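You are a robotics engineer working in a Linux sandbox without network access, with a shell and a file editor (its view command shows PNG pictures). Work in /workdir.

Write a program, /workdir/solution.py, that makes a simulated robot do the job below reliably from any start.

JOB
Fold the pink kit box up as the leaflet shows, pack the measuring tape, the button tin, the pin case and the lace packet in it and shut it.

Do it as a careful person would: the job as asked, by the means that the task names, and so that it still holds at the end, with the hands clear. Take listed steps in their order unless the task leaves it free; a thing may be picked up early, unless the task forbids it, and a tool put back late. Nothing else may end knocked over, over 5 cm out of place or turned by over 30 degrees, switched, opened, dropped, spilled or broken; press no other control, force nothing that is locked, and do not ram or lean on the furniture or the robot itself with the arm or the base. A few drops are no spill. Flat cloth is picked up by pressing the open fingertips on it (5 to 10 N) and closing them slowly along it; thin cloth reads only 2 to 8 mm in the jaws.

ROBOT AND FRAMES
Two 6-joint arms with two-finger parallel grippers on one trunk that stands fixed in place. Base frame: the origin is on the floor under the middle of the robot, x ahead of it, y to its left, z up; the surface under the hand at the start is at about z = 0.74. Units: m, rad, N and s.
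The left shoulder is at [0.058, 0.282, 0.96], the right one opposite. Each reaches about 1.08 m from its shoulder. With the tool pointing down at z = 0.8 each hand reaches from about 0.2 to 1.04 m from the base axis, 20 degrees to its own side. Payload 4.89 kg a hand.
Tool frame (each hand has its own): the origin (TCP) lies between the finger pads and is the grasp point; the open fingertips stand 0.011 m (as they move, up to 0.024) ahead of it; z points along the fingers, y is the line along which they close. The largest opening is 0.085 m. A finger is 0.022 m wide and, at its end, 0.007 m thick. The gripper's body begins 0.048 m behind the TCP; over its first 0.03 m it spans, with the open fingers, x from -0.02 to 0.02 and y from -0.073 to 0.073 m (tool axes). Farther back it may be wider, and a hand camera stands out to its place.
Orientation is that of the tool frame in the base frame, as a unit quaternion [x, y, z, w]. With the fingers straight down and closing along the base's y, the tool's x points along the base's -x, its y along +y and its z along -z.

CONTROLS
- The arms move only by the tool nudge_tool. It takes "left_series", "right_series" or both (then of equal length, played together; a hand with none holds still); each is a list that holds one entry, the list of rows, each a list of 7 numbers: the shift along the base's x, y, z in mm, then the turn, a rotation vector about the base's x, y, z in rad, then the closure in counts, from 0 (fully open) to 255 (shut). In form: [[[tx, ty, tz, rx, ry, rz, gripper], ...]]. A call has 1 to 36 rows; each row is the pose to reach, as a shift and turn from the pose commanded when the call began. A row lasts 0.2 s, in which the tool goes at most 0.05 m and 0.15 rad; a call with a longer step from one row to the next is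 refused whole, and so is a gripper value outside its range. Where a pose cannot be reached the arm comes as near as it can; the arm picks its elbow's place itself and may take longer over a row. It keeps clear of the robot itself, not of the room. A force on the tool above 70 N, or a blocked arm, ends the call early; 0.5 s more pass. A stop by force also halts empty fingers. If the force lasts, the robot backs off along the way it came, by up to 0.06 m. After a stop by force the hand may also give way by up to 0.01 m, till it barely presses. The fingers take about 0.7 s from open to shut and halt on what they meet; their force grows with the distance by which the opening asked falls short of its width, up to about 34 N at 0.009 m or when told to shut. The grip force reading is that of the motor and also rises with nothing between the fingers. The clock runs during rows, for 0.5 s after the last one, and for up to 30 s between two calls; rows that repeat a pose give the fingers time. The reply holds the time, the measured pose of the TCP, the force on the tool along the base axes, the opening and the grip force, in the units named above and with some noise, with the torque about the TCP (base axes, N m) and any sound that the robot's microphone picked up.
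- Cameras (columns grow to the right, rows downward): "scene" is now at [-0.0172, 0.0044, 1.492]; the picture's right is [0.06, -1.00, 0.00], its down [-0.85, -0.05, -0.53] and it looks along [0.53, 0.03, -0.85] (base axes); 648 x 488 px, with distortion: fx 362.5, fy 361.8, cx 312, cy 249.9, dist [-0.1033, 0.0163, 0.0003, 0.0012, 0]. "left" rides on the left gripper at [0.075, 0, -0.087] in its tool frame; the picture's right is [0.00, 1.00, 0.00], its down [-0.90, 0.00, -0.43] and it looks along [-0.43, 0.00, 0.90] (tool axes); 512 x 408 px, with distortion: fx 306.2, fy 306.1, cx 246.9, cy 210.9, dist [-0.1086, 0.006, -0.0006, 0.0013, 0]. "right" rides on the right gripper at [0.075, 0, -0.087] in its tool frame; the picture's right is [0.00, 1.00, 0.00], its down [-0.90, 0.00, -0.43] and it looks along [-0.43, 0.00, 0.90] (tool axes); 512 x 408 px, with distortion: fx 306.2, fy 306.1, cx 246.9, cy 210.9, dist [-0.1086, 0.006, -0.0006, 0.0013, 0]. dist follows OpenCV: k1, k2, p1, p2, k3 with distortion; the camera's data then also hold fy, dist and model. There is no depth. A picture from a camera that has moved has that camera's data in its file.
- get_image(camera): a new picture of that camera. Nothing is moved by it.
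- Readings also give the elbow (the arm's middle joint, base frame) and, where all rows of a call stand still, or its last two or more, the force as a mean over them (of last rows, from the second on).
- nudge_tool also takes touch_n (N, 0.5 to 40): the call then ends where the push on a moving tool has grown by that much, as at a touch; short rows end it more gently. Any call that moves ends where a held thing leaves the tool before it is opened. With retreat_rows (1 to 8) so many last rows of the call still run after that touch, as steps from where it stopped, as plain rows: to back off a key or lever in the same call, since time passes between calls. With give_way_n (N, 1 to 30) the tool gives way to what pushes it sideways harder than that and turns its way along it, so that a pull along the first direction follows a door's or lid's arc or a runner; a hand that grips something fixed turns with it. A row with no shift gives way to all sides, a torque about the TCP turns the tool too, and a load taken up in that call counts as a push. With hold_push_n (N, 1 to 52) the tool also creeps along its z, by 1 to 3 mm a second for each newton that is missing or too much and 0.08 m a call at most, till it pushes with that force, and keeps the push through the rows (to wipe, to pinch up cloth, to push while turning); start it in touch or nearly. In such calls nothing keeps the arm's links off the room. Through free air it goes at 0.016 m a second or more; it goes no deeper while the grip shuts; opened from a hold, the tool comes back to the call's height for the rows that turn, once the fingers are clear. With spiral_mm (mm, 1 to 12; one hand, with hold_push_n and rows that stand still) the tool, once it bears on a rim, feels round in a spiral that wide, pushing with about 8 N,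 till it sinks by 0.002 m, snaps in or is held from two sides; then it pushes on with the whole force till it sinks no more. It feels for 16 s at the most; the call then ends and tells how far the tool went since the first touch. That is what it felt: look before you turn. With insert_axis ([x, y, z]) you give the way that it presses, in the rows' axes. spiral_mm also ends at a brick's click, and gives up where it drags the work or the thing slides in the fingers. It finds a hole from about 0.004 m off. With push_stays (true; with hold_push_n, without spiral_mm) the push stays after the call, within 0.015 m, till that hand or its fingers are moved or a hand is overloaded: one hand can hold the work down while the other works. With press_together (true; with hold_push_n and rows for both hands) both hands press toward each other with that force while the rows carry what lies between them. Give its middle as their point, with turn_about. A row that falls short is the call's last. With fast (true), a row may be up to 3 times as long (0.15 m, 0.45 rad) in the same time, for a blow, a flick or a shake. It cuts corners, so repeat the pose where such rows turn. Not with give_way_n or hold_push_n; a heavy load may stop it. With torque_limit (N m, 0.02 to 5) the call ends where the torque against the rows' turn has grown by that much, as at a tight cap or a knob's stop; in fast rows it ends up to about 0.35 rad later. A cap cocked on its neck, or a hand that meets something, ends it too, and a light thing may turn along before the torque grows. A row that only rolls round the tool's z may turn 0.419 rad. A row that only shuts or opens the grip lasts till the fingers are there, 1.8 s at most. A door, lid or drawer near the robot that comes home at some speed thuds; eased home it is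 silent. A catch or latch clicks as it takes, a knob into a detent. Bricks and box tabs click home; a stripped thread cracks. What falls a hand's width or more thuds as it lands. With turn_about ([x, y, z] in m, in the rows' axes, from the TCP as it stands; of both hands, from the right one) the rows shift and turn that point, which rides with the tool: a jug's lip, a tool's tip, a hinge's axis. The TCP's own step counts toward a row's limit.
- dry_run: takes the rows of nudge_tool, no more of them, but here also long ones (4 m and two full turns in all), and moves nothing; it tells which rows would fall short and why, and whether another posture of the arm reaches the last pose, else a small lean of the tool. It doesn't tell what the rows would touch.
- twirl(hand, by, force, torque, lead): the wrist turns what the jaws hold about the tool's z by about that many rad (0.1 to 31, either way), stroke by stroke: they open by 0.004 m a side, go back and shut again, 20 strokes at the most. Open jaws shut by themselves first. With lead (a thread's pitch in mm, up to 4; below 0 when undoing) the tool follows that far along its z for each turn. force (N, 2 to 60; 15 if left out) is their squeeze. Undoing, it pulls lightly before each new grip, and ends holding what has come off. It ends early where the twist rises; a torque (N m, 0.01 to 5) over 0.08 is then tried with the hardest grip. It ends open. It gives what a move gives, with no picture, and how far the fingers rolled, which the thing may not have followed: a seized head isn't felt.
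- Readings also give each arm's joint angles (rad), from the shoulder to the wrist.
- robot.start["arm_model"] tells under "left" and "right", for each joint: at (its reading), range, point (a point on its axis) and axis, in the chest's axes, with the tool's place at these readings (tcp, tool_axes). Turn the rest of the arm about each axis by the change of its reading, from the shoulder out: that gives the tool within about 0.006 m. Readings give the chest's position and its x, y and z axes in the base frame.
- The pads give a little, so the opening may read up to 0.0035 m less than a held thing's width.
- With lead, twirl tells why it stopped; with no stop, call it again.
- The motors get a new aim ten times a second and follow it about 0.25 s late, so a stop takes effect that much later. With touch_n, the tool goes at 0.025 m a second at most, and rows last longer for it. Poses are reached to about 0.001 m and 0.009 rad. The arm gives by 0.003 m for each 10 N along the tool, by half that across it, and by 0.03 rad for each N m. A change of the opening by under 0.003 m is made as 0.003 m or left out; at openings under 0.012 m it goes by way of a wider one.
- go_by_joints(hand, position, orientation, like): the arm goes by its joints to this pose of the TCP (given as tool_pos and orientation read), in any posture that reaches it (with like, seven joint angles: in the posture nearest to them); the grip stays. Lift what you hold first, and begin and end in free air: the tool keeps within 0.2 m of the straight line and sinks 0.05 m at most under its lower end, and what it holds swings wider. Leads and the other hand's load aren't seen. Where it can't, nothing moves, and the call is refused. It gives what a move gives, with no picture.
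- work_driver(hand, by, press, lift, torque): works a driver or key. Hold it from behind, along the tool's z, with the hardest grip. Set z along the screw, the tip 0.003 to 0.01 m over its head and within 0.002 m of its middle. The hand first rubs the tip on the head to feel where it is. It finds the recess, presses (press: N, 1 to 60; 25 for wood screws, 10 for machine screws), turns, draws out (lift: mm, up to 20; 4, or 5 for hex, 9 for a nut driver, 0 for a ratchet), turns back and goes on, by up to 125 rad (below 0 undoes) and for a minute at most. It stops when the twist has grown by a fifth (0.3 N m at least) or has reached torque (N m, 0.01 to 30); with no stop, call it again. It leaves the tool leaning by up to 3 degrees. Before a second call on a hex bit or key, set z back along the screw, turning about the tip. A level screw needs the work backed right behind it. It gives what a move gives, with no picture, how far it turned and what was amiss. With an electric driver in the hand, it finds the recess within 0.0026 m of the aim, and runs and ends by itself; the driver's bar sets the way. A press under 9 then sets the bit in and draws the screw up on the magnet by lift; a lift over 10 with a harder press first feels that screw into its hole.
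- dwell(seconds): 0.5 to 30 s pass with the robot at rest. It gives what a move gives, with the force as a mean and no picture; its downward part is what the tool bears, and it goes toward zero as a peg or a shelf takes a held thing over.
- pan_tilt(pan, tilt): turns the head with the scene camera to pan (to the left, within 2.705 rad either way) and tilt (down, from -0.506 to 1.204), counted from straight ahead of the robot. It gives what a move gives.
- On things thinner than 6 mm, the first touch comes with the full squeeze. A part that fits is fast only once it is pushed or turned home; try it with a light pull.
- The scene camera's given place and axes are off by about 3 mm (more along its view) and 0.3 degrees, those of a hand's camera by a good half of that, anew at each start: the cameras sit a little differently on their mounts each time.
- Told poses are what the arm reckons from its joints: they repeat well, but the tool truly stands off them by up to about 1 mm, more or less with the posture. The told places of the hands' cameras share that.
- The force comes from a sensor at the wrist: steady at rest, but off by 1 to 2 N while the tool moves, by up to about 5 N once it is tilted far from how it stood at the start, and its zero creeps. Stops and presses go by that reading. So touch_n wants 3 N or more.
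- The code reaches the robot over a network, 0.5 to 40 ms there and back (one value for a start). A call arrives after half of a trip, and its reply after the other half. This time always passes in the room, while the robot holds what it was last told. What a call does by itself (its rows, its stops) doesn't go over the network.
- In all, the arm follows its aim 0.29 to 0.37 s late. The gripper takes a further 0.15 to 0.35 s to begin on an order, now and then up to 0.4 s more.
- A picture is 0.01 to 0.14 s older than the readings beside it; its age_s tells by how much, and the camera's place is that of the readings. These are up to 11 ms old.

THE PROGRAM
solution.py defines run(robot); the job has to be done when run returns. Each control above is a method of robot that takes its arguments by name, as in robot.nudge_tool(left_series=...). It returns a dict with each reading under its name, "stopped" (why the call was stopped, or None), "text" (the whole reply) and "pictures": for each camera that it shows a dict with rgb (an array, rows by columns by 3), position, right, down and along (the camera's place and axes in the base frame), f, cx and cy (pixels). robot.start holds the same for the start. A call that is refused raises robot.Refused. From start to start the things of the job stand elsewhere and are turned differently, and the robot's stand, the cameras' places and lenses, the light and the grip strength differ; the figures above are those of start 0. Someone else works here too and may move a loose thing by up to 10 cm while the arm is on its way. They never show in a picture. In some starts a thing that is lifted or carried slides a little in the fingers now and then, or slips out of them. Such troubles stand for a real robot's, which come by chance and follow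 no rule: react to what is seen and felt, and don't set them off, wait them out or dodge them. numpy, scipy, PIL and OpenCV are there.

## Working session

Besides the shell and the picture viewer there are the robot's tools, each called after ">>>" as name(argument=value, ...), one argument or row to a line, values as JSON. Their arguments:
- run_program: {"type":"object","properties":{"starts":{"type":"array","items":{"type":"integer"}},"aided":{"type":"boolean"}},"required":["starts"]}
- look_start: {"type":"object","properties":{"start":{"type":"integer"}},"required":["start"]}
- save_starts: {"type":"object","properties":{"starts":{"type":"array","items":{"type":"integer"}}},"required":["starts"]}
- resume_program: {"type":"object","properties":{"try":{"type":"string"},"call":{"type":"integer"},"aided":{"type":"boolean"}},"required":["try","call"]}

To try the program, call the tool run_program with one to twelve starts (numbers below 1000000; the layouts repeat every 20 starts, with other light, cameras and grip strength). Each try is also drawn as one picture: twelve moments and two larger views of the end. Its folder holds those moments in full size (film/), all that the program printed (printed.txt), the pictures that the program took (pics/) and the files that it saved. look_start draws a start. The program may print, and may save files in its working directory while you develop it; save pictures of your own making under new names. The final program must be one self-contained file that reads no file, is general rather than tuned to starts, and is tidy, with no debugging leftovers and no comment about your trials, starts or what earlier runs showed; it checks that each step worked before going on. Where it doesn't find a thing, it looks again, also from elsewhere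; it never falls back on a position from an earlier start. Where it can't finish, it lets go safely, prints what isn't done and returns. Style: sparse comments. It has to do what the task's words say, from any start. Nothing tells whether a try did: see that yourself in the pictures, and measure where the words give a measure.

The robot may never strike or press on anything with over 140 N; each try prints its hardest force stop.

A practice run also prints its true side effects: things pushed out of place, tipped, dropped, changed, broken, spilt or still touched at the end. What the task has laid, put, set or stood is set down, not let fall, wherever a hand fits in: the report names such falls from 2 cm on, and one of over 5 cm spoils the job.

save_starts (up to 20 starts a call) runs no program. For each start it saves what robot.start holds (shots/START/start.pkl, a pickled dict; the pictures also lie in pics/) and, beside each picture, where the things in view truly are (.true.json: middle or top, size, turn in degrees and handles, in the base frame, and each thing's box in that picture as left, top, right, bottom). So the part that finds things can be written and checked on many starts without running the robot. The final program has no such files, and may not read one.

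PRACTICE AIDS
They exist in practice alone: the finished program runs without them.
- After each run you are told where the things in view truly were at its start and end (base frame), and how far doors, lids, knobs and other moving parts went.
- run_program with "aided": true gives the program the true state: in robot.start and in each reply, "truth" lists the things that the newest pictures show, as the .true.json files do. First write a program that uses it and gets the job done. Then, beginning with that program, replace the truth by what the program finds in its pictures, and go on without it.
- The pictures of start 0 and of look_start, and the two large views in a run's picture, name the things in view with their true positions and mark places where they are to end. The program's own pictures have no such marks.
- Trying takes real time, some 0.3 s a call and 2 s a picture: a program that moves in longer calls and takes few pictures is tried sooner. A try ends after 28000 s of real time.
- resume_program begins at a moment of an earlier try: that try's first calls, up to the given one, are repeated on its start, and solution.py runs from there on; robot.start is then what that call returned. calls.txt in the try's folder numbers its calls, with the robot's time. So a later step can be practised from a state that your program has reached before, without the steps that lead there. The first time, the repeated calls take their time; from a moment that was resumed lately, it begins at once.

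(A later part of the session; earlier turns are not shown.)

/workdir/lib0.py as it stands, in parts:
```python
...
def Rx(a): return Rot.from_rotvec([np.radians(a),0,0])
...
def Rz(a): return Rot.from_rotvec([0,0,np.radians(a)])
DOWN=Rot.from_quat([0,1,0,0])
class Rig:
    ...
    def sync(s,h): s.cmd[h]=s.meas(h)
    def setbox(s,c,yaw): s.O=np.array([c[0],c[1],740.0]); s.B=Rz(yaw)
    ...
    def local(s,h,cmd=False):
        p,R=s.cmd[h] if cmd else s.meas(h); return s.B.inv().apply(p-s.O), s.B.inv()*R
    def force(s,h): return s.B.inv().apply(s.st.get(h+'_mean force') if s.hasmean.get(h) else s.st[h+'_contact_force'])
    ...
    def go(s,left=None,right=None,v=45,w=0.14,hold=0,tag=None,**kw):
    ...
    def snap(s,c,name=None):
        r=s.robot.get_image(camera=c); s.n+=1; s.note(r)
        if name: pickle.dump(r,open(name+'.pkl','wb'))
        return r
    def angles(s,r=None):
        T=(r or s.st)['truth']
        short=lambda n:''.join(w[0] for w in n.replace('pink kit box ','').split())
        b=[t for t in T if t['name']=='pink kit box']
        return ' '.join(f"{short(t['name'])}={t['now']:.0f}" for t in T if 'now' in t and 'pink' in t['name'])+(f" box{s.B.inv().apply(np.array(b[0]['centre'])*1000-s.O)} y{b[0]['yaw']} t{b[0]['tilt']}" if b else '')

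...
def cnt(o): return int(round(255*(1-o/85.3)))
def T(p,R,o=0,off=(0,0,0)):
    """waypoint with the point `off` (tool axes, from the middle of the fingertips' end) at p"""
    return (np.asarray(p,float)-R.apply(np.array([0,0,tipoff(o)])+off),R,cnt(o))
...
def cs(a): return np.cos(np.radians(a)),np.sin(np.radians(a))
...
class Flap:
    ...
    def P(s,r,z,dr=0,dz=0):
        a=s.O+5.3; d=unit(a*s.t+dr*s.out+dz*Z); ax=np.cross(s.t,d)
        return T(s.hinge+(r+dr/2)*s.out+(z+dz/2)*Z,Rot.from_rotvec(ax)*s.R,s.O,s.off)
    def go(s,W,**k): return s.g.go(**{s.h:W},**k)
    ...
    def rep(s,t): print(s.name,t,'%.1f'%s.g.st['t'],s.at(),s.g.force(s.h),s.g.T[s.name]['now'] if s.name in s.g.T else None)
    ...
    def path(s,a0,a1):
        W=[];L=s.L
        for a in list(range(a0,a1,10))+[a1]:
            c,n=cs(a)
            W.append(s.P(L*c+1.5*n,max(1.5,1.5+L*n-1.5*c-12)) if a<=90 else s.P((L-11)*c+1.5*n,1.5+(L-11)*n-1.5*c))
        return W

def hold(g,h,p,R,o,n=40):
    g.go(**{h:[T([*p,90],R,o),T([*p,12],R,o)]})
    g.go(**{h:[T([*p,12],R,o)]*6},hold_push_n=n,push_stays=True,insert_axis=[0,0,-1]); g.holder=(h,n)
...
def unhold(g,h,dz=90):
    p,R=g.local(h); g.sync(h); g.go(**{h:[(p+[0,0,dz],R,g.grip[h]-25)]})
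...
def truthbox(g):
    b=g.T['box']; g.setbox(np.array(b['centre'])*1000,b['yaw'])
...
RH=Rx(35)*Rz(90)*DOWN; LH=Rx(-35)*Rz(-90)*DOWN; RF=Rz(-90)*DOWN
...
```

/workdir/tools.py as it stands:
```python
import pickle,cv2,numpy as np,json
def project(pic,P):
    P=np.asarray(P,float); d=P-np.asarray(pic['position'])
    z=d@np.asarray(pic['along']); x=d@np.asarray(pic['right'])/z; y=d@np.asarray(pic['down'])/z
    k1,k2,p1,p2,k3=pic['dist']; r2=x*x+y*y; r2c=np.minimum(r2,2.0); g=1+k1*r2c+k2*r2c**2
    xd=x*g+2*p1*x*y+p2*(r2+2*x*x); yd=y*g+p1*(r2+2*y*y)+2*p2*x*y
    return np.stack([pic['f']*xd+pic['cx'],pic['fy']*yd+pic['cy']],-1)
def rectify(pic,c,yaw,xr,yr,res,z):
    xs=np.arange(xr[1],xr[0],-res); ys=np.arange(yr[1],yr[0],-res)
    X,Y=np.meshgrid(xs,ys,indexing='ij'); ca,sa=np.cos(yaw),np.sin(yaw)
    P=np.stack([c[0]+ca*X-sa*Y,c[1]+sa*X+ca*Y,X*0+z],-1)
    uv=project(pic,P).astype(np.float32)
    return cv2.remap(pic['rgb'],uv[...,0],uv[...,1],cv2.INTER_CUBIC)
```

```bash
cd /workdir; cat > e.py <<'EOF'
def run(robot):
    g=Rig(robot); g.setbox([491,108.3],0); g.grip={'left':cnt(40),'right':cnt(60)}; g.holder=('right',40)
    def ang(t):
        print(t,g.n,[g.T[k]['now'] if k in g.T else None for k in ('back wall','lid','lid flap','left lid wing','right lid wing')],g.force('left'),g.force('right'),g.angles()[-22:])
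    f=Flap(g,'left','lid flap',(0,323),(0,1),40,RF)
    f.go(f.path(91,120),v=10); f.rep('over')
    f.go(f.path(40,120)[::-2]+[f.P(42,70)],v=20); f.rep('rest')
    unhold(g,'right'); truthbox(g)
    hold(g,'right',(0,-20),RH,60,30)
    def G(a,o=0,up=0):
        R=Rx(a-28); c,n=cs(a); L=201.5+min(1.5,a/2)
        return (np.array([0,81.5+L*c,1.5+L*n])+R.apply([0,0,41+up]),R*DOWN,cnt(o))
    g.go(left=[G(0,30,45),G(0,30)])
    g.go(left=[G(0)]); ang('grip')
    g.go(left=[G(a) for a in (2,5,10,15,20,25,30,40,50,60,70,78,86)],v=20); ang('up')
    g.go(left=[G(a) for a in (75,65,55,45,38)],v=35); ang('down')
    g.go(left=[G(38,30)]); g.go(left=[G(38,30,45)]); ang('free')
    if g.T['back wall']['now']<20: return
    unhold(g,'right'); print('calls',g.n)
    RS=Rx(-35)*DOWN; O=66
    def S(y,z): return T([0,y,z],RS,O,(0,-O/2-2.5,0))
    def lid(t,s): c,n=cs(t); return S(81.5-s*n+1.5*c,49.5+s*c+1.5*n)
    RP=Rx(30)*Rz(90)*DOWN
    def Q(y,z): return T([0,y,z],RP,0,(-11,0,0))
    g.go(left=[S(305,150),S(295,65)])
    g.go(right=[Q(-72.5,80),Q(-72.5,62)])
    g.go(right=[g.local('right',True)]*5,hold_push_n=20,push_stays=True,insert_axis=[0,0,-1])
    g.go(left=[S(84+191*cs(a)[0],1.5+191*cs(a)[1]) for a in (20,30,40,50,60,70,80)]+[lid(0,120)],v=25); ang('up')
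    if g.T['back wall']['now']<60: return
    def str_(t):
        c,n=cs(t); y=84-(O+2.5)*cs(35)[0]; return lid(t,(81.5+1.5*c-y)/n)
    g.go(left=[lid(15,105),lid(30,90),lid(42,78),str_(52),str_(58)],v=12); ang('58')
    g.sync('right'); g.go(right=[Q(-110,75),Q(-115,115)]); ang('off')
    def F(t,phi,r):
        c,n=cs(t); c2,n2=cs(t+phi); return Q(81.5-153*n-r*n2+1.5*c2,49.5+153*c+r*c2+1.5*n2)
    for t,phi,r in ((62,35,34),(64,60,30),(66,80,29),(66,100,28),(69,115,27),(73,116,25),(76,113,23),(79,105,17)):
        g.go(left=[str_(t)],right=[F(t,phi,r)],v=8); ang('flap %d %d'%(t,phi))
    g.go(left=[str_(83)],right=[Q(-90,70)],v=8); ang('in')
    g.go(left=[str_(92)],right=[Q(-90,90)],v=8); ang('92')
    g.go(right=[Q(-45,90),Q(-45,68),Q(-45,59)],v=10,hold=10); ang('press')
    g.go(left=[S(50,130)]); g.go(right=[Q(-45,70)],v=3); ang('off'); g.go(right=[Q(-90,170)],hold=15); ang('off')
    g.snap('left','b')
EOF
cat lib0.py e.py > solution.py
```

```text
(no output)
```

>>> resume_program(
  try="040_start0",
  call=100,
  aided=true,
)

```text
start 0: the program ran to its end; ended at 286 s after 34 calls; force stops 0; side effects: none; picture: runs/045_start0/film.png
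truly, at the start (base frame, m): pink kit box middle [0.457, 0.212, 0.741], turned 5.0 degrees; measuring tape middle [0.346, -0.138, 0.752], turned -74.0 degrees; pink kit box inside top [0.456, 0.214, 0.743], turned 5.0 degrees; button tin middle [0.424, -0.147, 0.754], turned -102.0 degrees; pin case middle [0.498, -0.147, 0.753], turned -90.0 degrees; lace packet middle [0.572, -0.154, 0.752], turned -97.0 degrees; pink kit box right side middle [0.572, 0.222, 0.741], turned to 0.0 degrees (shut 90.0, open 0.0); pink kit box right back ear middle [0.562, 0.327, 0.741], turned to 0.0 degrees (shut 90.0, open 0.0); box leaflet middle [0.796, 0.115, 0.873], turned -98.0 degrees; pink kit box right front ear middle [0.581, 0.115, 0.741], turned to -0.0 degrees (shut 90.0, open 0.0); pink kit box right lid wing middle [0.543, 0.43, 0.741], turned to 0.0 degrees (shut 90.0, open 0.0); folded yellow t-shirt middle [0.612, -0.445, 0.771], turned -89.0 degrees; pink kit box back wall middle [0.447, 0.317, 0.741], turned to -0.0 degrees (shut 90.0, open 0.0); notions tray middle [0.46, -0.146, 0.745], turned -94.0 degrees; folded yellow t-shirt middle [0.622, -0.441, 0.75], turned -91.0 degrees; pink kit box front wall middle [0.466, 0.107, 0.741], turned to -0.0 degrees (shut 90.0, open 0.0)
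truly, at the end (base frame, m): pink kit box middle [0.491, 0.111, 0.741], turned 0.0 degrees; measuring tape middle [0.346, -0.138, 0.752], turned -74.0 degrees; button tin middle [0.424, -0.147, 0.754], turned -102.0 degrees; pin case middle [0.498, -0.147, 0.753], turned -90.0 degrees; lace packet middle [0.572, -0.154, 0.752], turned -97.0 degrees; pink kit box back wall middle [0.491, 0.193, 0.766], turned to 87.5 degrees (shut 90.0, open 0.0); pink kit box lid middle [0.491, 0.118, 0.788], turned to 94.0 degrees (shut 90.0, open 0.0); pink kit box left back ear middle [0.427, 0.189, 0.766], turned to 89.4 degrees (shut 90.0, open 0.0); pink kit box wall top middle [0.492, 0.032, 0.79], turned to 88.2 degrees (shut 90.0, open 0.0); pink kit box right lid wing middle [0.576, 0.115, 0.769], turned to 98.6 degrees (shut 90.0, open 0.0); pink kit box left lid wing middle [0.406, 0.115, 0.769], turned to 93.3 degrees (shut 90.0, open 0.0); pink kit box left side middle [0.4, 0.111, 0.766], turned to 89.9 degrees (shut 90.0, open 0.0); pink kit box right side middle [0.583, 0.111, 0.766], turned to 89.8 degrees (shut 90.0, open 0.0); pink kit box front wall middle [0.492, 0.029, 0.766], turned to 89.4 degrees (shut 90.0, open 0.0); pink kit box inner wall middle [0.492, 0.036, 0.766], turned to 90.9 degrees (shut 90.0, open 0.0); pink kit box lid flap middle [0.492, 0.041, 0.766], turned to 85.7 degrees (shut 90.0, open 0.0)
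truly, parts that move: pink kit box right side turns from 90 (shut) to 0 (open) degrees: 0 at the start, 0 to 90.1 on the way, 89.8 at the end; pink kit box right back ear turns from 90 (shut) to 0 (open) degrees: 0 at the start, 0 to 90 on the way, 89.4 at the end; pink kit box right front ear turns from 90 (shut) to 0 (open) degrees: -0 at the start, -0 to -0 on the way, -0 at the end; pink kit box right lid wing turns from 90 (shut) to 0 (open) degrees: 0 at the start, 0 to 98.6 on the way, 98.6 at the end; pink kit box back wall turns from 90 (shut) to 0 (open) degrees: -0 at the start, -0.2 to 90.5 on the way, 87.5 at the end; pink kit box front wall turns from 90 (shut) to 0 (open) degrees: -0 at the start, -0 to 90.2 on the way, 89.4 at the end; pink kit box inner wall turns from 90 (shut) to 0 (open) degrees: 61.8 at the start, 61.8 to 104.5 on the way, 90.9 at the end; pink kit box wall top turns from 90 (shut) to 0 (open) degrees: 97 at the start, 75.8 to 97 on the way, 88.2 at the end
  SYNC 1 left 6.1 0.005
lid flap over 223.9 [-17.3  22.9] [-0.1  4.2  0.7] 131.7
lid flap rest 227.0 [40.5 69.6] [-0.7 -0.3  0. ] 65.8
  SYNC 3 right 21.5 0.019
grip 7 [0.0, -0.1, 62.1, 93.7, None] [-0.3 -0.7  1.4] [-1.9  0.1 30.1]  box[0. 0. 1.] y0.0 t0
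up 8 [81.2, 7.5, 58.2, 93.7, None] [-0.8  1.9 -9. ] [-2.3  2.3 30.2]  box[0. 1. 1.] y0.0 t0
down 9 [81.2, 1.4, 61.1, 93.6, None] [ 0.5 -1.4 -0.7] [-1.4  1.5 29.6]  box[0. 1. 1.] y0.0 t0
free 11 [29.1, -0.0, 61.5, 93.6, None] [-0.7  0.4 -0.6] [-0.8  1.8 29.5]  box[0. 1. 1.] y0.0 t0
  SYNC 12 right 12.8 0.008
calls 12
up 16 [85.5, 8.6, 61.5, 93.6, None] [ 0.2 -0.2  2.1] [-2.8 -1.1 19.2]  box[0. 1. 2.] y0.0 t0
58 17 [90.5, 57.8, 61.5, 93.6, None] [-0.1 -1.3  4. ] [-2.  -1.1 18.1]  box[0. 1. 1.] y0.0 t0
  SYNC 18 right 8.3 0.006
off 18 [90.5, 57.5, 61.5, 93.6, None] [ 0.2 -0.5  3.3] [ 0.7  0.5 -0.2]  box[0. 0. 1.] y0.0 t0
flap 62 35 19 [90.5, 61.0, 61.5, 93.6, None] [ 0.2 -1.4  4.2] [ 0.3  1.3 -0.8] x[ 0. -1.  1.] y0.0 t0
flap 64 60 20 [90.5, 63.1, 62.5, 93.6, None] [ 0.1 -1.1  3.9] [1.  1.3 0. ] x[ 0. -1.  1.] y0.0 t0
flap 66 80 21 [89.3, 67.8, 75.5, 93.6, None] [ 0.1 -0.6  2.4] [1.1 0.2 0.9]  box[1. 0. 1.] y0.0 t0
flap 66 100 22 [89.2, 67.5, 95.7, 93.6, None] [-0.4  0.7  3. ] [ 0.9 -1.1  0.6]  box[0. 0. 1.] y0.0 t0
flap 69 115 23 [88.1, 70.9, 108.7, 93.6, None] [-0.4  1.4  4.9] [ 1.2 -1.4  0.1]  box[0. 1. 1.] y0.0 t0
flap 73 116 24 [87.4, 74.8, 108.3, 93.6, None] [-0.7  1.8  6.2] [ 0.5 -0.9  0.4]  box[0. 0. 1.] y0.0 t0
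  ! 25 ['stopped in row 1 (left hand): the held thing left the tool; the commanded pose is now the measured o']
flap 76 113 26 [85.9, 78.8, 100.5, 93.6, None] [-1.1 -0.3  6.6] [ 0.5 -1.1  0.4]  box[0. 0. 1.] y0.0 t0
flap 79 105 27 [86.2, 81.5, 91.6, 93.4, None] [-0.5 -0.4  7.2] [ 0.4 -0.6  0.4]  box[1. 1. 1.] y0.0 t0
in 28 [86.7, 85.2, 91.2, 93.3, None] [-0.4 -1.   5.1] [0.9 1.7 0.5]  box[0. 1. 1.] y0.0 t0
92 29 [87.5, 93.8, 85.9, 93.3, None] [ 0.  -2.   3.9] [ 1.3  1.2 -0.3]  box[1. 2. 1.] y0.0 t0
press 30 [87.5, 94.0, 85.7, 93.3, None] [ 0.1 -1.6  3.4] [0.3 1.3 0.5]  box[1. 2. 1.] y0.0 t0
off 32 [87.5, 94.0, 85.7, 93.3, None] [-0.3 -1.   1. ] [0.6 1.2 0. ]  box[0. 2. 1.] y0.0 t0
off 33 [87.5, 94.0, 85.7, 93.3, None] [-0.3 -1.4  1.3] [ 0.7  0.8 -0.5]  box[0. 2. 1.] y0.0 t0
```

View /workdir/runs/045_start0/film.png

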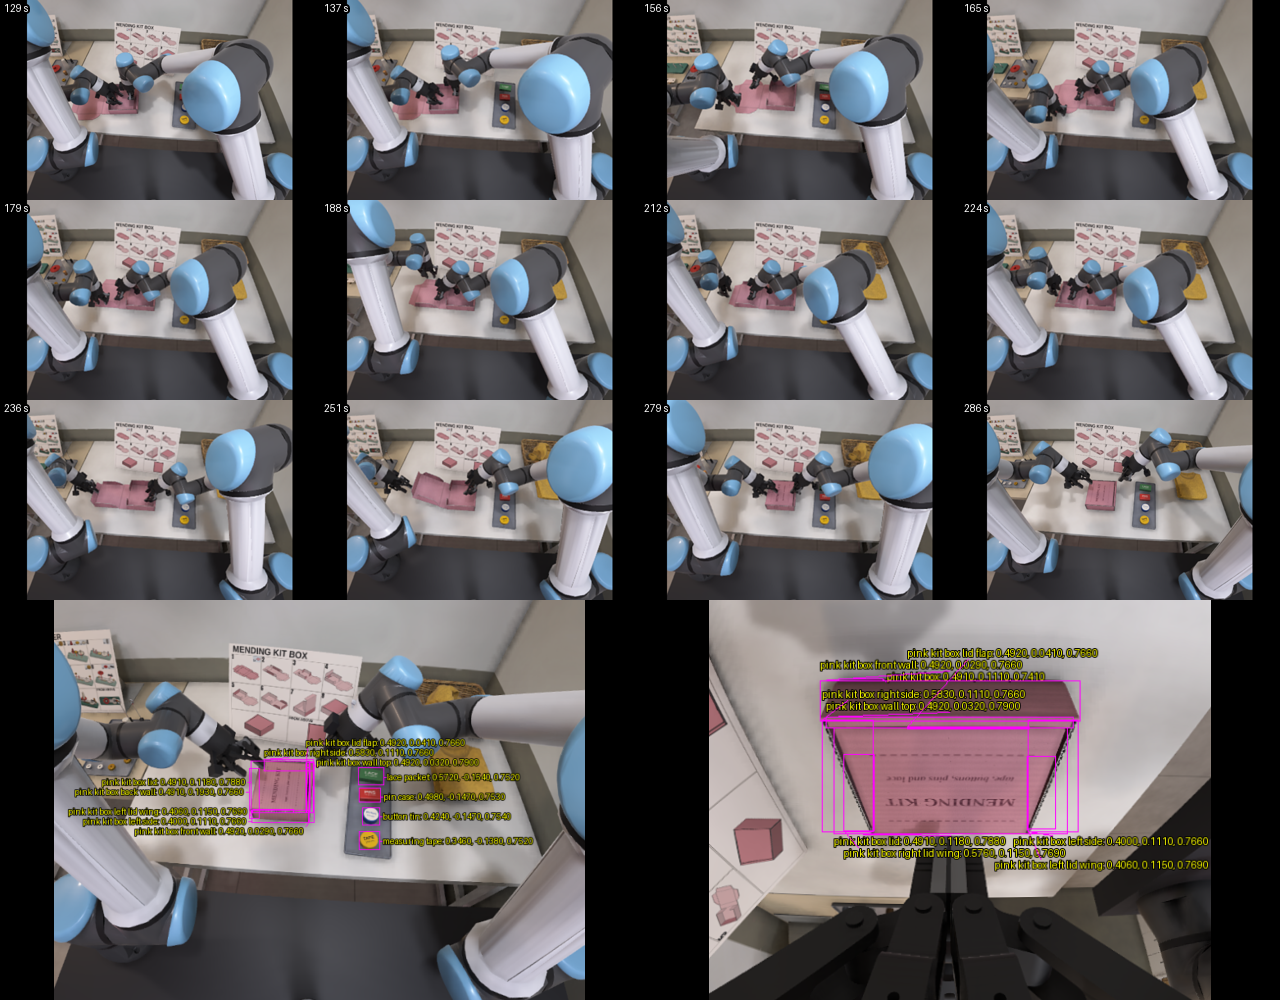

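```bash
cd /workdir; cp e.py e_shut.py
```

```text
(no output)
```

```bash
cd /workdir; python3 - <<'EOF'
import pickle,cv2,numpy as np,json
from tools import *
def truth(s):
    T={}
    for c in ('scene','left','right'):
        d=json.load(open(f'shots/{s}/pics/000_{c}.true.json')); L=d if isinstance(d,list) else d.get('things',d)
        for t in L: T[t['name']]=t
    return T
T=truth(0)
for k in ('box leaflet','notions tray','measuring tape','button tin','pin case','lace packet','pink kit box'): print(T[k])
ims=[]
for s in (3,0,14,9):
    st=pickle.load(open(f'shots/{s}/start.pkl','rb')); pic=st['pictures']['scene']; t=truth(s)['box leaflet']
    c=np.array(t['centre']); a=np.radians(t['yaw']); u=np.array([np.cos(a),np.sin(a),0]); back=np.array([-u[1],u[0],0])
    v=back*0.193+np.array([0,0,0.265]); v/=np.linalg.norm(v)
    U,V=np.meshgrid(np.arange(-260,260),np.arange(220,-220,-1))
    P=c+U[...,None]*u/1000+V[...,None]*v/1000
    uv=project(pic,P).astype(np.float32); im=cv2.remap(pic['rgb'],uv[...,0],uv[...,1],cv2.INTER_CUBIC)
    for x in (-210,210): cv2.line(im,(260+x,0),(260+x,440),(0,255,0),1)
    for y in (-164,164): cv2.line(im,(0,220+y),(520,220+y),(0,255,0),1)
    ims.append(im)
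cv2.imwrite('pics/a.png',np.vstack([np.hstack(ims[:2]),np.hstack(ims[2:])])[...,::-1])
print({k:v for k,v in pic.items() if k!='rgb'})
print([k for k in st])
EOF
```

```text
{'name': 'box leaflet', 'centre': [0.796, 0.115, 0.873], 'size': [0.42, 0.193, 0.265], 'yaw': -98.0, 'tilt': 0, 'foot_top_z': [0.74, 1.005], 'box': [323, 171, 532, 446]}
{'name': 'notions tray', 'centre': [0.46, -0.146, 0.745], 'size': [0.13, 0.32, 0.011], 'yaw': -94.0, 'tilt': 0, 'foot_top_z': [0.74, 0.751], 'box': [254, -26, 406, 134]}
{'name': 'measuring tape', 'centre': [0.346, -0.138, 0.752], 'size': [0.05, 0.05, 0.017], 'yaw': -74.0, 'tilt': 0, 'foot_top_z': [0.744, 0.761]}
{'name': 'button tin', 'centre': [0.424, -0.147, 0.754], 'size': [0.048, 0.048, 0.02], 'yaw': -102.0, 'tilt': 0, 'foot_top_z': [0.744, 0.764]}
{'name': 'pin case', 'centre': [0.498, -0.147, 0.753], 'size': [0.062, 0.04, 0.018], 'yaw': -90.0, 'tilt': 0, 'foot_top_z': [0.744, 0.762], 'box': [296, -18, 367, 31]}
{'name': 'lace packet', 'centre': [0.572, -0.154, 0.752], 'size': [0.072, 0.042, 0.017], 'yaw': -97.0, 'tilt': 0, 'foot_top_z': [0.744, 0.761], 'box': [280, 58, 359, 110]}
{'name': 'pink kit box', 'centre': [0.457, 0.212, 0.741], 'size': [0.183, 0.163, 0.003], 'yaw': 5.0, 'tilt': 0, 'foot_top_z': [0.74, 0.743]}
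{'position': array([-0.0161,  0.0033,  1.4932]), 'right': array([ 0.0481, -0.9988,  0.    ]), 'down': array([-0.8374, -0.0403, -0.5451]), 'along': array([ 0.5444,  0.0262, -0.8384]), 'f': 381.4, 'cx': 312.0, 'cy': 249.9, 'fy': 380.7, 'dist': array([-0.1033,  0.0163,  0.0003,  0.0012,  0.    ]), 'model': 'radial', 'age_s': 0.014}
['stopped', 'text', 't', 'left_tool_pos', 'left_orientation', 'left_contact_force', 'left_wrist_torque', 'left_opening', 'left_grasp_force', 'left_joint angles', 'left_elbow', 'right_tool_pos', 'right_orientation', 'right_contact_force', 'right_wrist_torque', 'right_opening', 'right_grasp_force', 'right_joint angles', 'right_elbow', 'chest position', 'chest axes', 'head pan, tilt', 'pictures', 'arm_model']
```

View /workdir/pics/a.png

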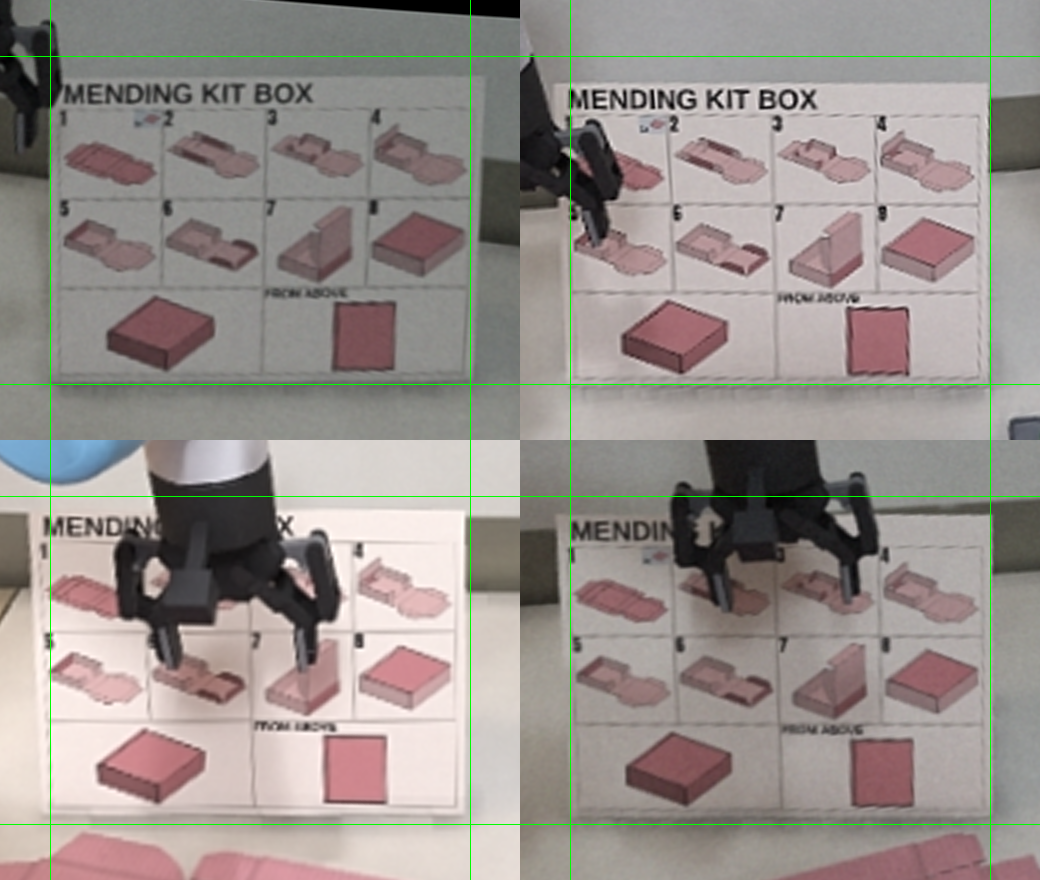

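```bash
cd /workdir && ls && cat lib0.py && cat tools.py
```

```text
e.py
e_front.py
e_shut.py
e_sides.py
e_tab.py
e_wings.py
lay.py
lib0.py
pics
runs
shots
solution.py
start0
tools.py
import numpy as np, cv2, pickle, re
from scipy.spatial.transform import Rotation as Rot, Slerp
np.set_printoptions(precision=1, suppress=True, linewidth=200)
HANDS=('left','right')
def unit(v):
    v=np.asarray(v,float); return v/np.linalg.norm(v)
def frame(z,x):
    z=unit(z); x=np.asarray(x,float); x=unit(x-z*(x@z)); return Rot.from_matrix(np.stack([x,np.cross(z,x),z],1))
def Rx(a): return Rot.from_rotvec([np.radians(a),0,0])
def Ry(a): return Rot.from_rotvec([0,np.radians(a),0])
def Rz(a): return Rot.from_rotvec([0,0,np.radians(a)])
DOWN=Rot.from_quat([0,1,0,0])
class Rig:
    def __init__(s,robot):
        s.robot=robot; s.st=dict(robot.start); s.cmd={}; s.grip={h:0 for h in HANDS}; s.T={}; s.n=0; s.hasmean={}; s.strict=True; s.z0={h:-0.7 for h in HANDS}
        for h in HANDS: s.sync(h)
        s.O=np.zeros(3); s.B=Rot.identity()
        s.note(robot.start)
    def note(s,r):
        s.st.update(r)
        for t in r.get('truth',[]) or []: s.T[t['name'].replace('pink kit box','').strip() or 'box']=t
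    def meas(s,h): return np.array(s.st[h+'_tool_pos'])*1000, Rot.from_quat(s.st[h+'_orientation'])
    def sync(s,h): s.cmd[h]=s.meas(h)
    def setbox(s,c,yaw): s.O=np.array([c[0],c[1],740.0]); s.B=Rz(yaw)
    def W(s,p,R): return s.O+s.B.apply(p), s.B*R
    def local(s,h,cmd=False):
        p,R=s.cmd[h] if cmd else s.meas(h); return s.B.inv().apply(p-s.O), s.B.inv()*R
    def force(s,h): return s.B.inv().apply(s.st.get(h+'_mean force') if s.hasmean.get(h) else s.st[h+'_contact_force'])
    def rows(s,h,wps,v,w):
        p0,R0=s.cmd[h]; g0=s.grip[h]; out=[]
        for wp in wps:
            p,R=s.W(wp[0],wp[1]); g=wp[2] if len(wp)>2 and wp[2] is not None else g0
            rv=(R*R0.inv()).as_rotvec()
            n=max(1,int(np.ceil(max(np.linalg.norm(p-p0)/v,np.linalg.norm(rv)/w))))
            for k in range(1,n+1): out.append((p0+(p-p0)*k/n,Rot.from_rotvec(rv*k/n)*R0,g))
            p0,R0,g0=p,R,g
        return out
    def go(s,left=None,right=None,v=45,w=0.14,hold=0,tag=None,**kw):
        plan={h:s.rows(h,x,v,w) for h,x in (('left',left),('right',right)) if x}
        n=max(map(len,plan.values()))+hold
        for h in plan: plan[h]+= [plan[h][-1]]*(n-len(plan[h]))
        i=0
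        while i<n:
            a={}
            for h in plan:
                p0,R0=s.cmd[h]
                a[h+'_series']=[[[*map(float,p-p0),*map(float,(R*R0.inv()).as_rotvec()),int(g)] for p,R,g in plan[h][i:i+36]]]
            r=s.robot.nudge_tool(**a,**kw); s.n+=1
            s.hasmean={h:(h+'_mean force') in r for h in HANDS}
            s.note(r)
            for h in plan:
                p,R,g=plan[h][i:i+36][-1]; s.cmd[h]=(p,R); s.grip[h]=g
                if r['stopped'] or 'hold_push_n' in kw or 'give_way_n' in kw: s.sync(h)
            extra=[l for l in r['text'].split('\n') if not l.startswith(('t:','left_','right_','chest','head')) and 'joints allow' not in l]
            extra=[e[:100] for e in extra if 'as much as was asked' not in e and 'stops so far' not in e]
            if extra: print('  !',s.n,extra)
            if r['stopped'] and 'held thing' in r['stopped']: i+=int(re.search(r'row (\d+)',r['stopped'])[1])-1; continue
            if 'out of reach' in r['text'] and s.strict: raise SystemExit
            if r['stopped'] and 'limit' in r['stopped'] and s.strict: raise SystemExit
            if r['stopped']: break
            i+=36
        for h in plan:
            err=np.linalg.norm(s.cmd[h][0]-s.meas(h)[0]); ea=(s.cmd[h][1]*s.meas(h)[1].inv()).magnitude()
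            if (err>2.5 or ea>0.03) and np.linalg.norm(s.st[h+'_contact_force'])<2+err*0.5: print('  SYNC',s.n,h,round(err,1),round(ea,3)); s.sync(h)
        if tag: print(s.n,tag,*[f"{h[0]} p{s.local(h)[0]} F{s.force(h)} o{s.st[h+'_opening']*1000:.1f}" for h in plan])
        return r
    def snap(s,c,name=None):
        r=s.robot.get_image(camera=c); s.n+=1; s.note(r)
        if name: pickle.dump(r,open(name+'.pkl','wb'))
        return r
    def angles(s,r=None):
        T=(r or s.st)['truth']
        short=lambda n:''.join(w[0] for w in n.replace('pink kit box ','').split())
        b=[t for t in T if t['name']=='pink kit box']
        return ' '.join(f"{short(t['name'])}={t['now']:.0f}" for t in T if 'now' in t and 'pink' in t['name'])+(f" box{s.B.inv().apply(np.array(b[0]['centre'])*1000-s.O)} y{b[0]['yaw']} t{b[0]['tilt']}" if b else '')

def tipoff(o): return 24.6-57+np.sqrt(57**2-(o/2-5.5)**2)
def cnt(o): return int(round(255*(1-o/85.3)))
def T(p,R,o=0,off=(0,0,0)):
    """waypoint with the point `off` (tool axes, from the middle of the fingertips' end) at p"""
    return (np.asarray(p,float)-R.apply(np.array([0,0,tipoff(o)])+off),R,cnt(o))
def tip(g,h,off=(0,0,0),cmd=False):
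    p,R=g.local(h,cmd); return p+R.apply(np.array([0,0,tipoff(85.3*(1-g.grip[h]/255))])+off)
def cs(a): return np.cos(np.radians(a)),np.sin(np.radians(a))
Z=np.array([0,0,1.])
class Flap:
    O=40
    def __init__(s,g,h,name,edge,out,L,R):
        s.g,s.h,s.name,s.L,s.R=g,h,name,L,R
        s.out=np.array([*out,0.]); s.hinge=np.array([*edge,0.])-L*s.out; s.t=np.cross(Z,s.out)
        s.off=np.array([-11*np.sign(R.apply([1,0,0])@s.out),0,0])
    def P(s,r,z,dr=0,dz=0):
        a=s.O+5.3; d=unit(a*s.t+dr*s.out+dz*Z); ax=np.cross(s.t,d)
        return T(s.hinge+(r+dr/2)*s.out+(z+dz/2)*Z,Rot.from_rotvec(ax)*s.R,s.O,s.off)
    def go(s,W,**k): return s.g.go(**{s.h:W},**k)
    def at(s):
        p=tip(s.g,s.h,s.off)-s.hinge; return np.array([p@s.out,p[2]])
    def rep(s,t): print(s.name,t,'%.1f'%s.g.st['t'],s.at(),s.g.force(s.h),s.g.T[s.name]['now'] if s.name in s.g.T else None)
    def push(s): return s.g.force(s.h)@s.out
    def table(s):
        L=s.L; s.go([s.P(L+7,3)]); s.g.strict=False; s.go([s.P(L+7,-2.2)],v=1.4); s.g.strict=True; s.rep('table'); s.g.z0[s.h]=s.at()[1]
    def lift(s,n=14,top=45,need=3):
        L=s.L; z=s.g.z0[s.h]+1.2
        for attempt in range(2):
            s.go([s.P(L+7,z+2,-3)]); s.go([s.P(L+7,z,-3)],v=1); rehold(s.g); d=5
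            s.go([s.P(L+3-d,z,-3)],v=1.5); s.rep('push')
            while s.push()<n-3 and d<14:
                rehold(s.g); d+=min(4,(n-s.push())/2); s.go([s.P(L+3-d,z,-3)],v=1.5); s.rep('push')
            r=s.at()[0]-1.5; d=r-(L-d); s.hinge=s.hinge+(r-L)*s.out
            W=[s.P(L+3-d,z,-3,3.5),s.P(L+3-d-.5,z,-3,7),s.P(L+3-d-.5,z,-3,7),s.P(L-d-.5,z,0,7),s.P(L-d-.5,z,3,7),s.P(L-d-.5,z,3,7)]
            for a in np.linspace(8,top,10)[1:]:
                W.append(s.P(L*cs(a)[0]-d-a/40,z+L*cs(a)[1]-6.5,3*np.clip((36-a)/12,0,1),7*np.clip((24-a)/16,0,1)))
            s.go(W); s.rep('lift')
            if s.push()>need: return
            s.go([s.P(L+7,L*cs(top)[1])])
        raise SystemExit
    def path(s,a0,a1):
        W=[];L=s.L
        for a in list(range(a0,a1,10))+[a1]:
            c,n=cs(a)
            W.append(s.P(L*c+1.5*n,max(1.5,1.5+L*n-1.5*c-12)) if a<=90 else s.P((L-11)*c+1.5*n,1.5+(L-11)*n-1.5*c))
        return W

def hold(g,h,p,R,o,n=40):
    g.go(**{h:[T([*p,90],R,o),T([*p,12],R,o)]})
    g.go(**{h:[T([*p,12],R,o)]*6},hold_push_n=n,push_stays=True,insert_axis=[0,0,-1]); g.holder=(h,n)
def rehold(g):
    h,n=g.holder
    if g.st[h+'_contact_force'][2]<n*0.6:
        g.sync(h); g.go(**{h:[g.local(h,True)]*4},hold_push_n=n,push_stays=True,insert_axis=[0,0,-1]); print('rehold',g.st[h+'_contact_force'])
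def unhold(g,h,dz=90):
    p,R=g.local(h); g.sync(h); g.go(**{h:[(p+[0,0,dz],R,g.grip[h]-25)]})
def ear_path(sg,eg,b0,b1,z=10,r=40,lean=4):
    W=[]
    for b in np.linspace(b0,b1,int(abs(b1-b0)/15)+2):
        c,n=cs(b); d=np.array([-sg*n,eg*c]); nr=np.array([sg*c,eg*n])
        p=np.array([sg*(91.5+lean),eg*78])+r*d+nr*(1.4+11*abs(c)+7*abs(n))
        W.append(T([*p,z],DOWN))
    return W
def ear(g,h,sg,eg,peak=160,hold=5):
    W=ear_path(sg,eg,-22,peak)
    g.go(**{h:[(W[0][0]+[0,0,60],DOWN,255)]+W},v=30,hold=hold)
    W=ear_path(sg,eg,peak,65)[::2]
    g.go(**{h:W+[(W[-1][0]+[0,0,60],DOWN,255)]},v=30)
    print('ear',sg,eg,g.angles())
def roll(f,psi,r):
    w=min(90,psi*0.8); H=np.array([0,49.5])+7.5*np.array([-cs(w)[1],cs(w)[0]]); c,n=cs(psi)
    p=H+r*np.array([-n,c])+1.5*np.array([c,n])
    return f.P(p[0]-(22 if psi>90 else 0),p[1])
def truthbox(g):
    b=g.T['box']; g.setbox(np.array(b['centre'])*1000,b['yaw'])
def dry(g,**W):
    a={}; n=max(map(len,W.values()))
    for h,L in W.items():
        p0,R0=g.cmd[h]; L=L+[L[-1]]*(n-len(L))
        a[h+'_series']=[[[*map(float,g.W(p,R)[0]-p0),*map(float,(g.W(p,R)[1]*R0.inv()).as_rotvec()),int(c)] for p,R,c in L]]
    t=g.robot.dry_run(**a)['text']
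    return '.' if 'every row' in t else 'o' if 'other arm' in t else 'b' if "robot's body" in t else 'r'
RH=Rx(35)*Rz(90)*DOWN; LH=Rx(-35)*Rz(-90)*DOWN; RF=Rz(-90)*DOWN
def carry(g,h,p,R,c,yaw):
    g.go(**{h:[T([*p,90],R,36),T([*p,18],R,36)]}); q=g.local(h,True)
    g.go(**{h:[(*q,255)]},tag='grip')
    O0,y0=g.O.copy(),g.B.as_rotvec()[2]*180/np.pi; W=[]
    for k in np.linspace(0,1,5)[1:]:
        B=Rz(y0+(yaw-y0)*k); O=O0+(np.array([*c,740])-O0)*k
        W.append((g.B.inv().apply(O+B.apply(q[0])-g.O),g.B.inv()*B*q[1],255))
    g.go(**{h:W},v=20,w=0.08,tag='moved'); g.setbox(c,yaw)
    g.go(**{h:[(*q,cnt(36))]}); g.go(**{h:[T([*p,90],R,36)]}); print(g.angles())
import pickle,cv2,numpy as np,json
def project(pic,P):
    P=np.asarray(P,float); d=P-np.asarray(pic['position'])
    z=d@np.asarray(pic['along']); x=d@np.asarray(pic['right'])/z; y=d@np.asarray(pic['down'])/z
    k1,k2,p1,p2,k3=pic['dist']; r2=x*x+y*y; r2c=np.minimum(r2,2.0); g=1+k1*r2c+k2*r2c**2
    xd=x*g+2*p1*x*y+p2*(r2+2*x*x); yd=y*g+p1*(r2+2*y*y)+2*p2*x*y
    return np.stack([pic['f']*xd+pic['cx'],pic['fy']*yd+pic['cy']],-1)
def rectify(pic,c,yaw,xr,yr,res,z):
    xs=np.arange(xr[1],xr[0],-res); ys=np.arange(yr[1],yr[0],-res)
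    X,Y=np.meshgrid(xs,ys,indexing='ij'); ca,sa=np.cos(yaw),np.sin(yaw)
    P=np.stack([c[0]+ca*X-sa*Y,c[1]+sa*X+ca*Y,X*0+z],-1)
    uv=project(pic,P).astype(np.float32)
    return cv2.remap(pic['rgb'],uv[...,0],uv[...,1],cv2.INTER_CUBIC)
```

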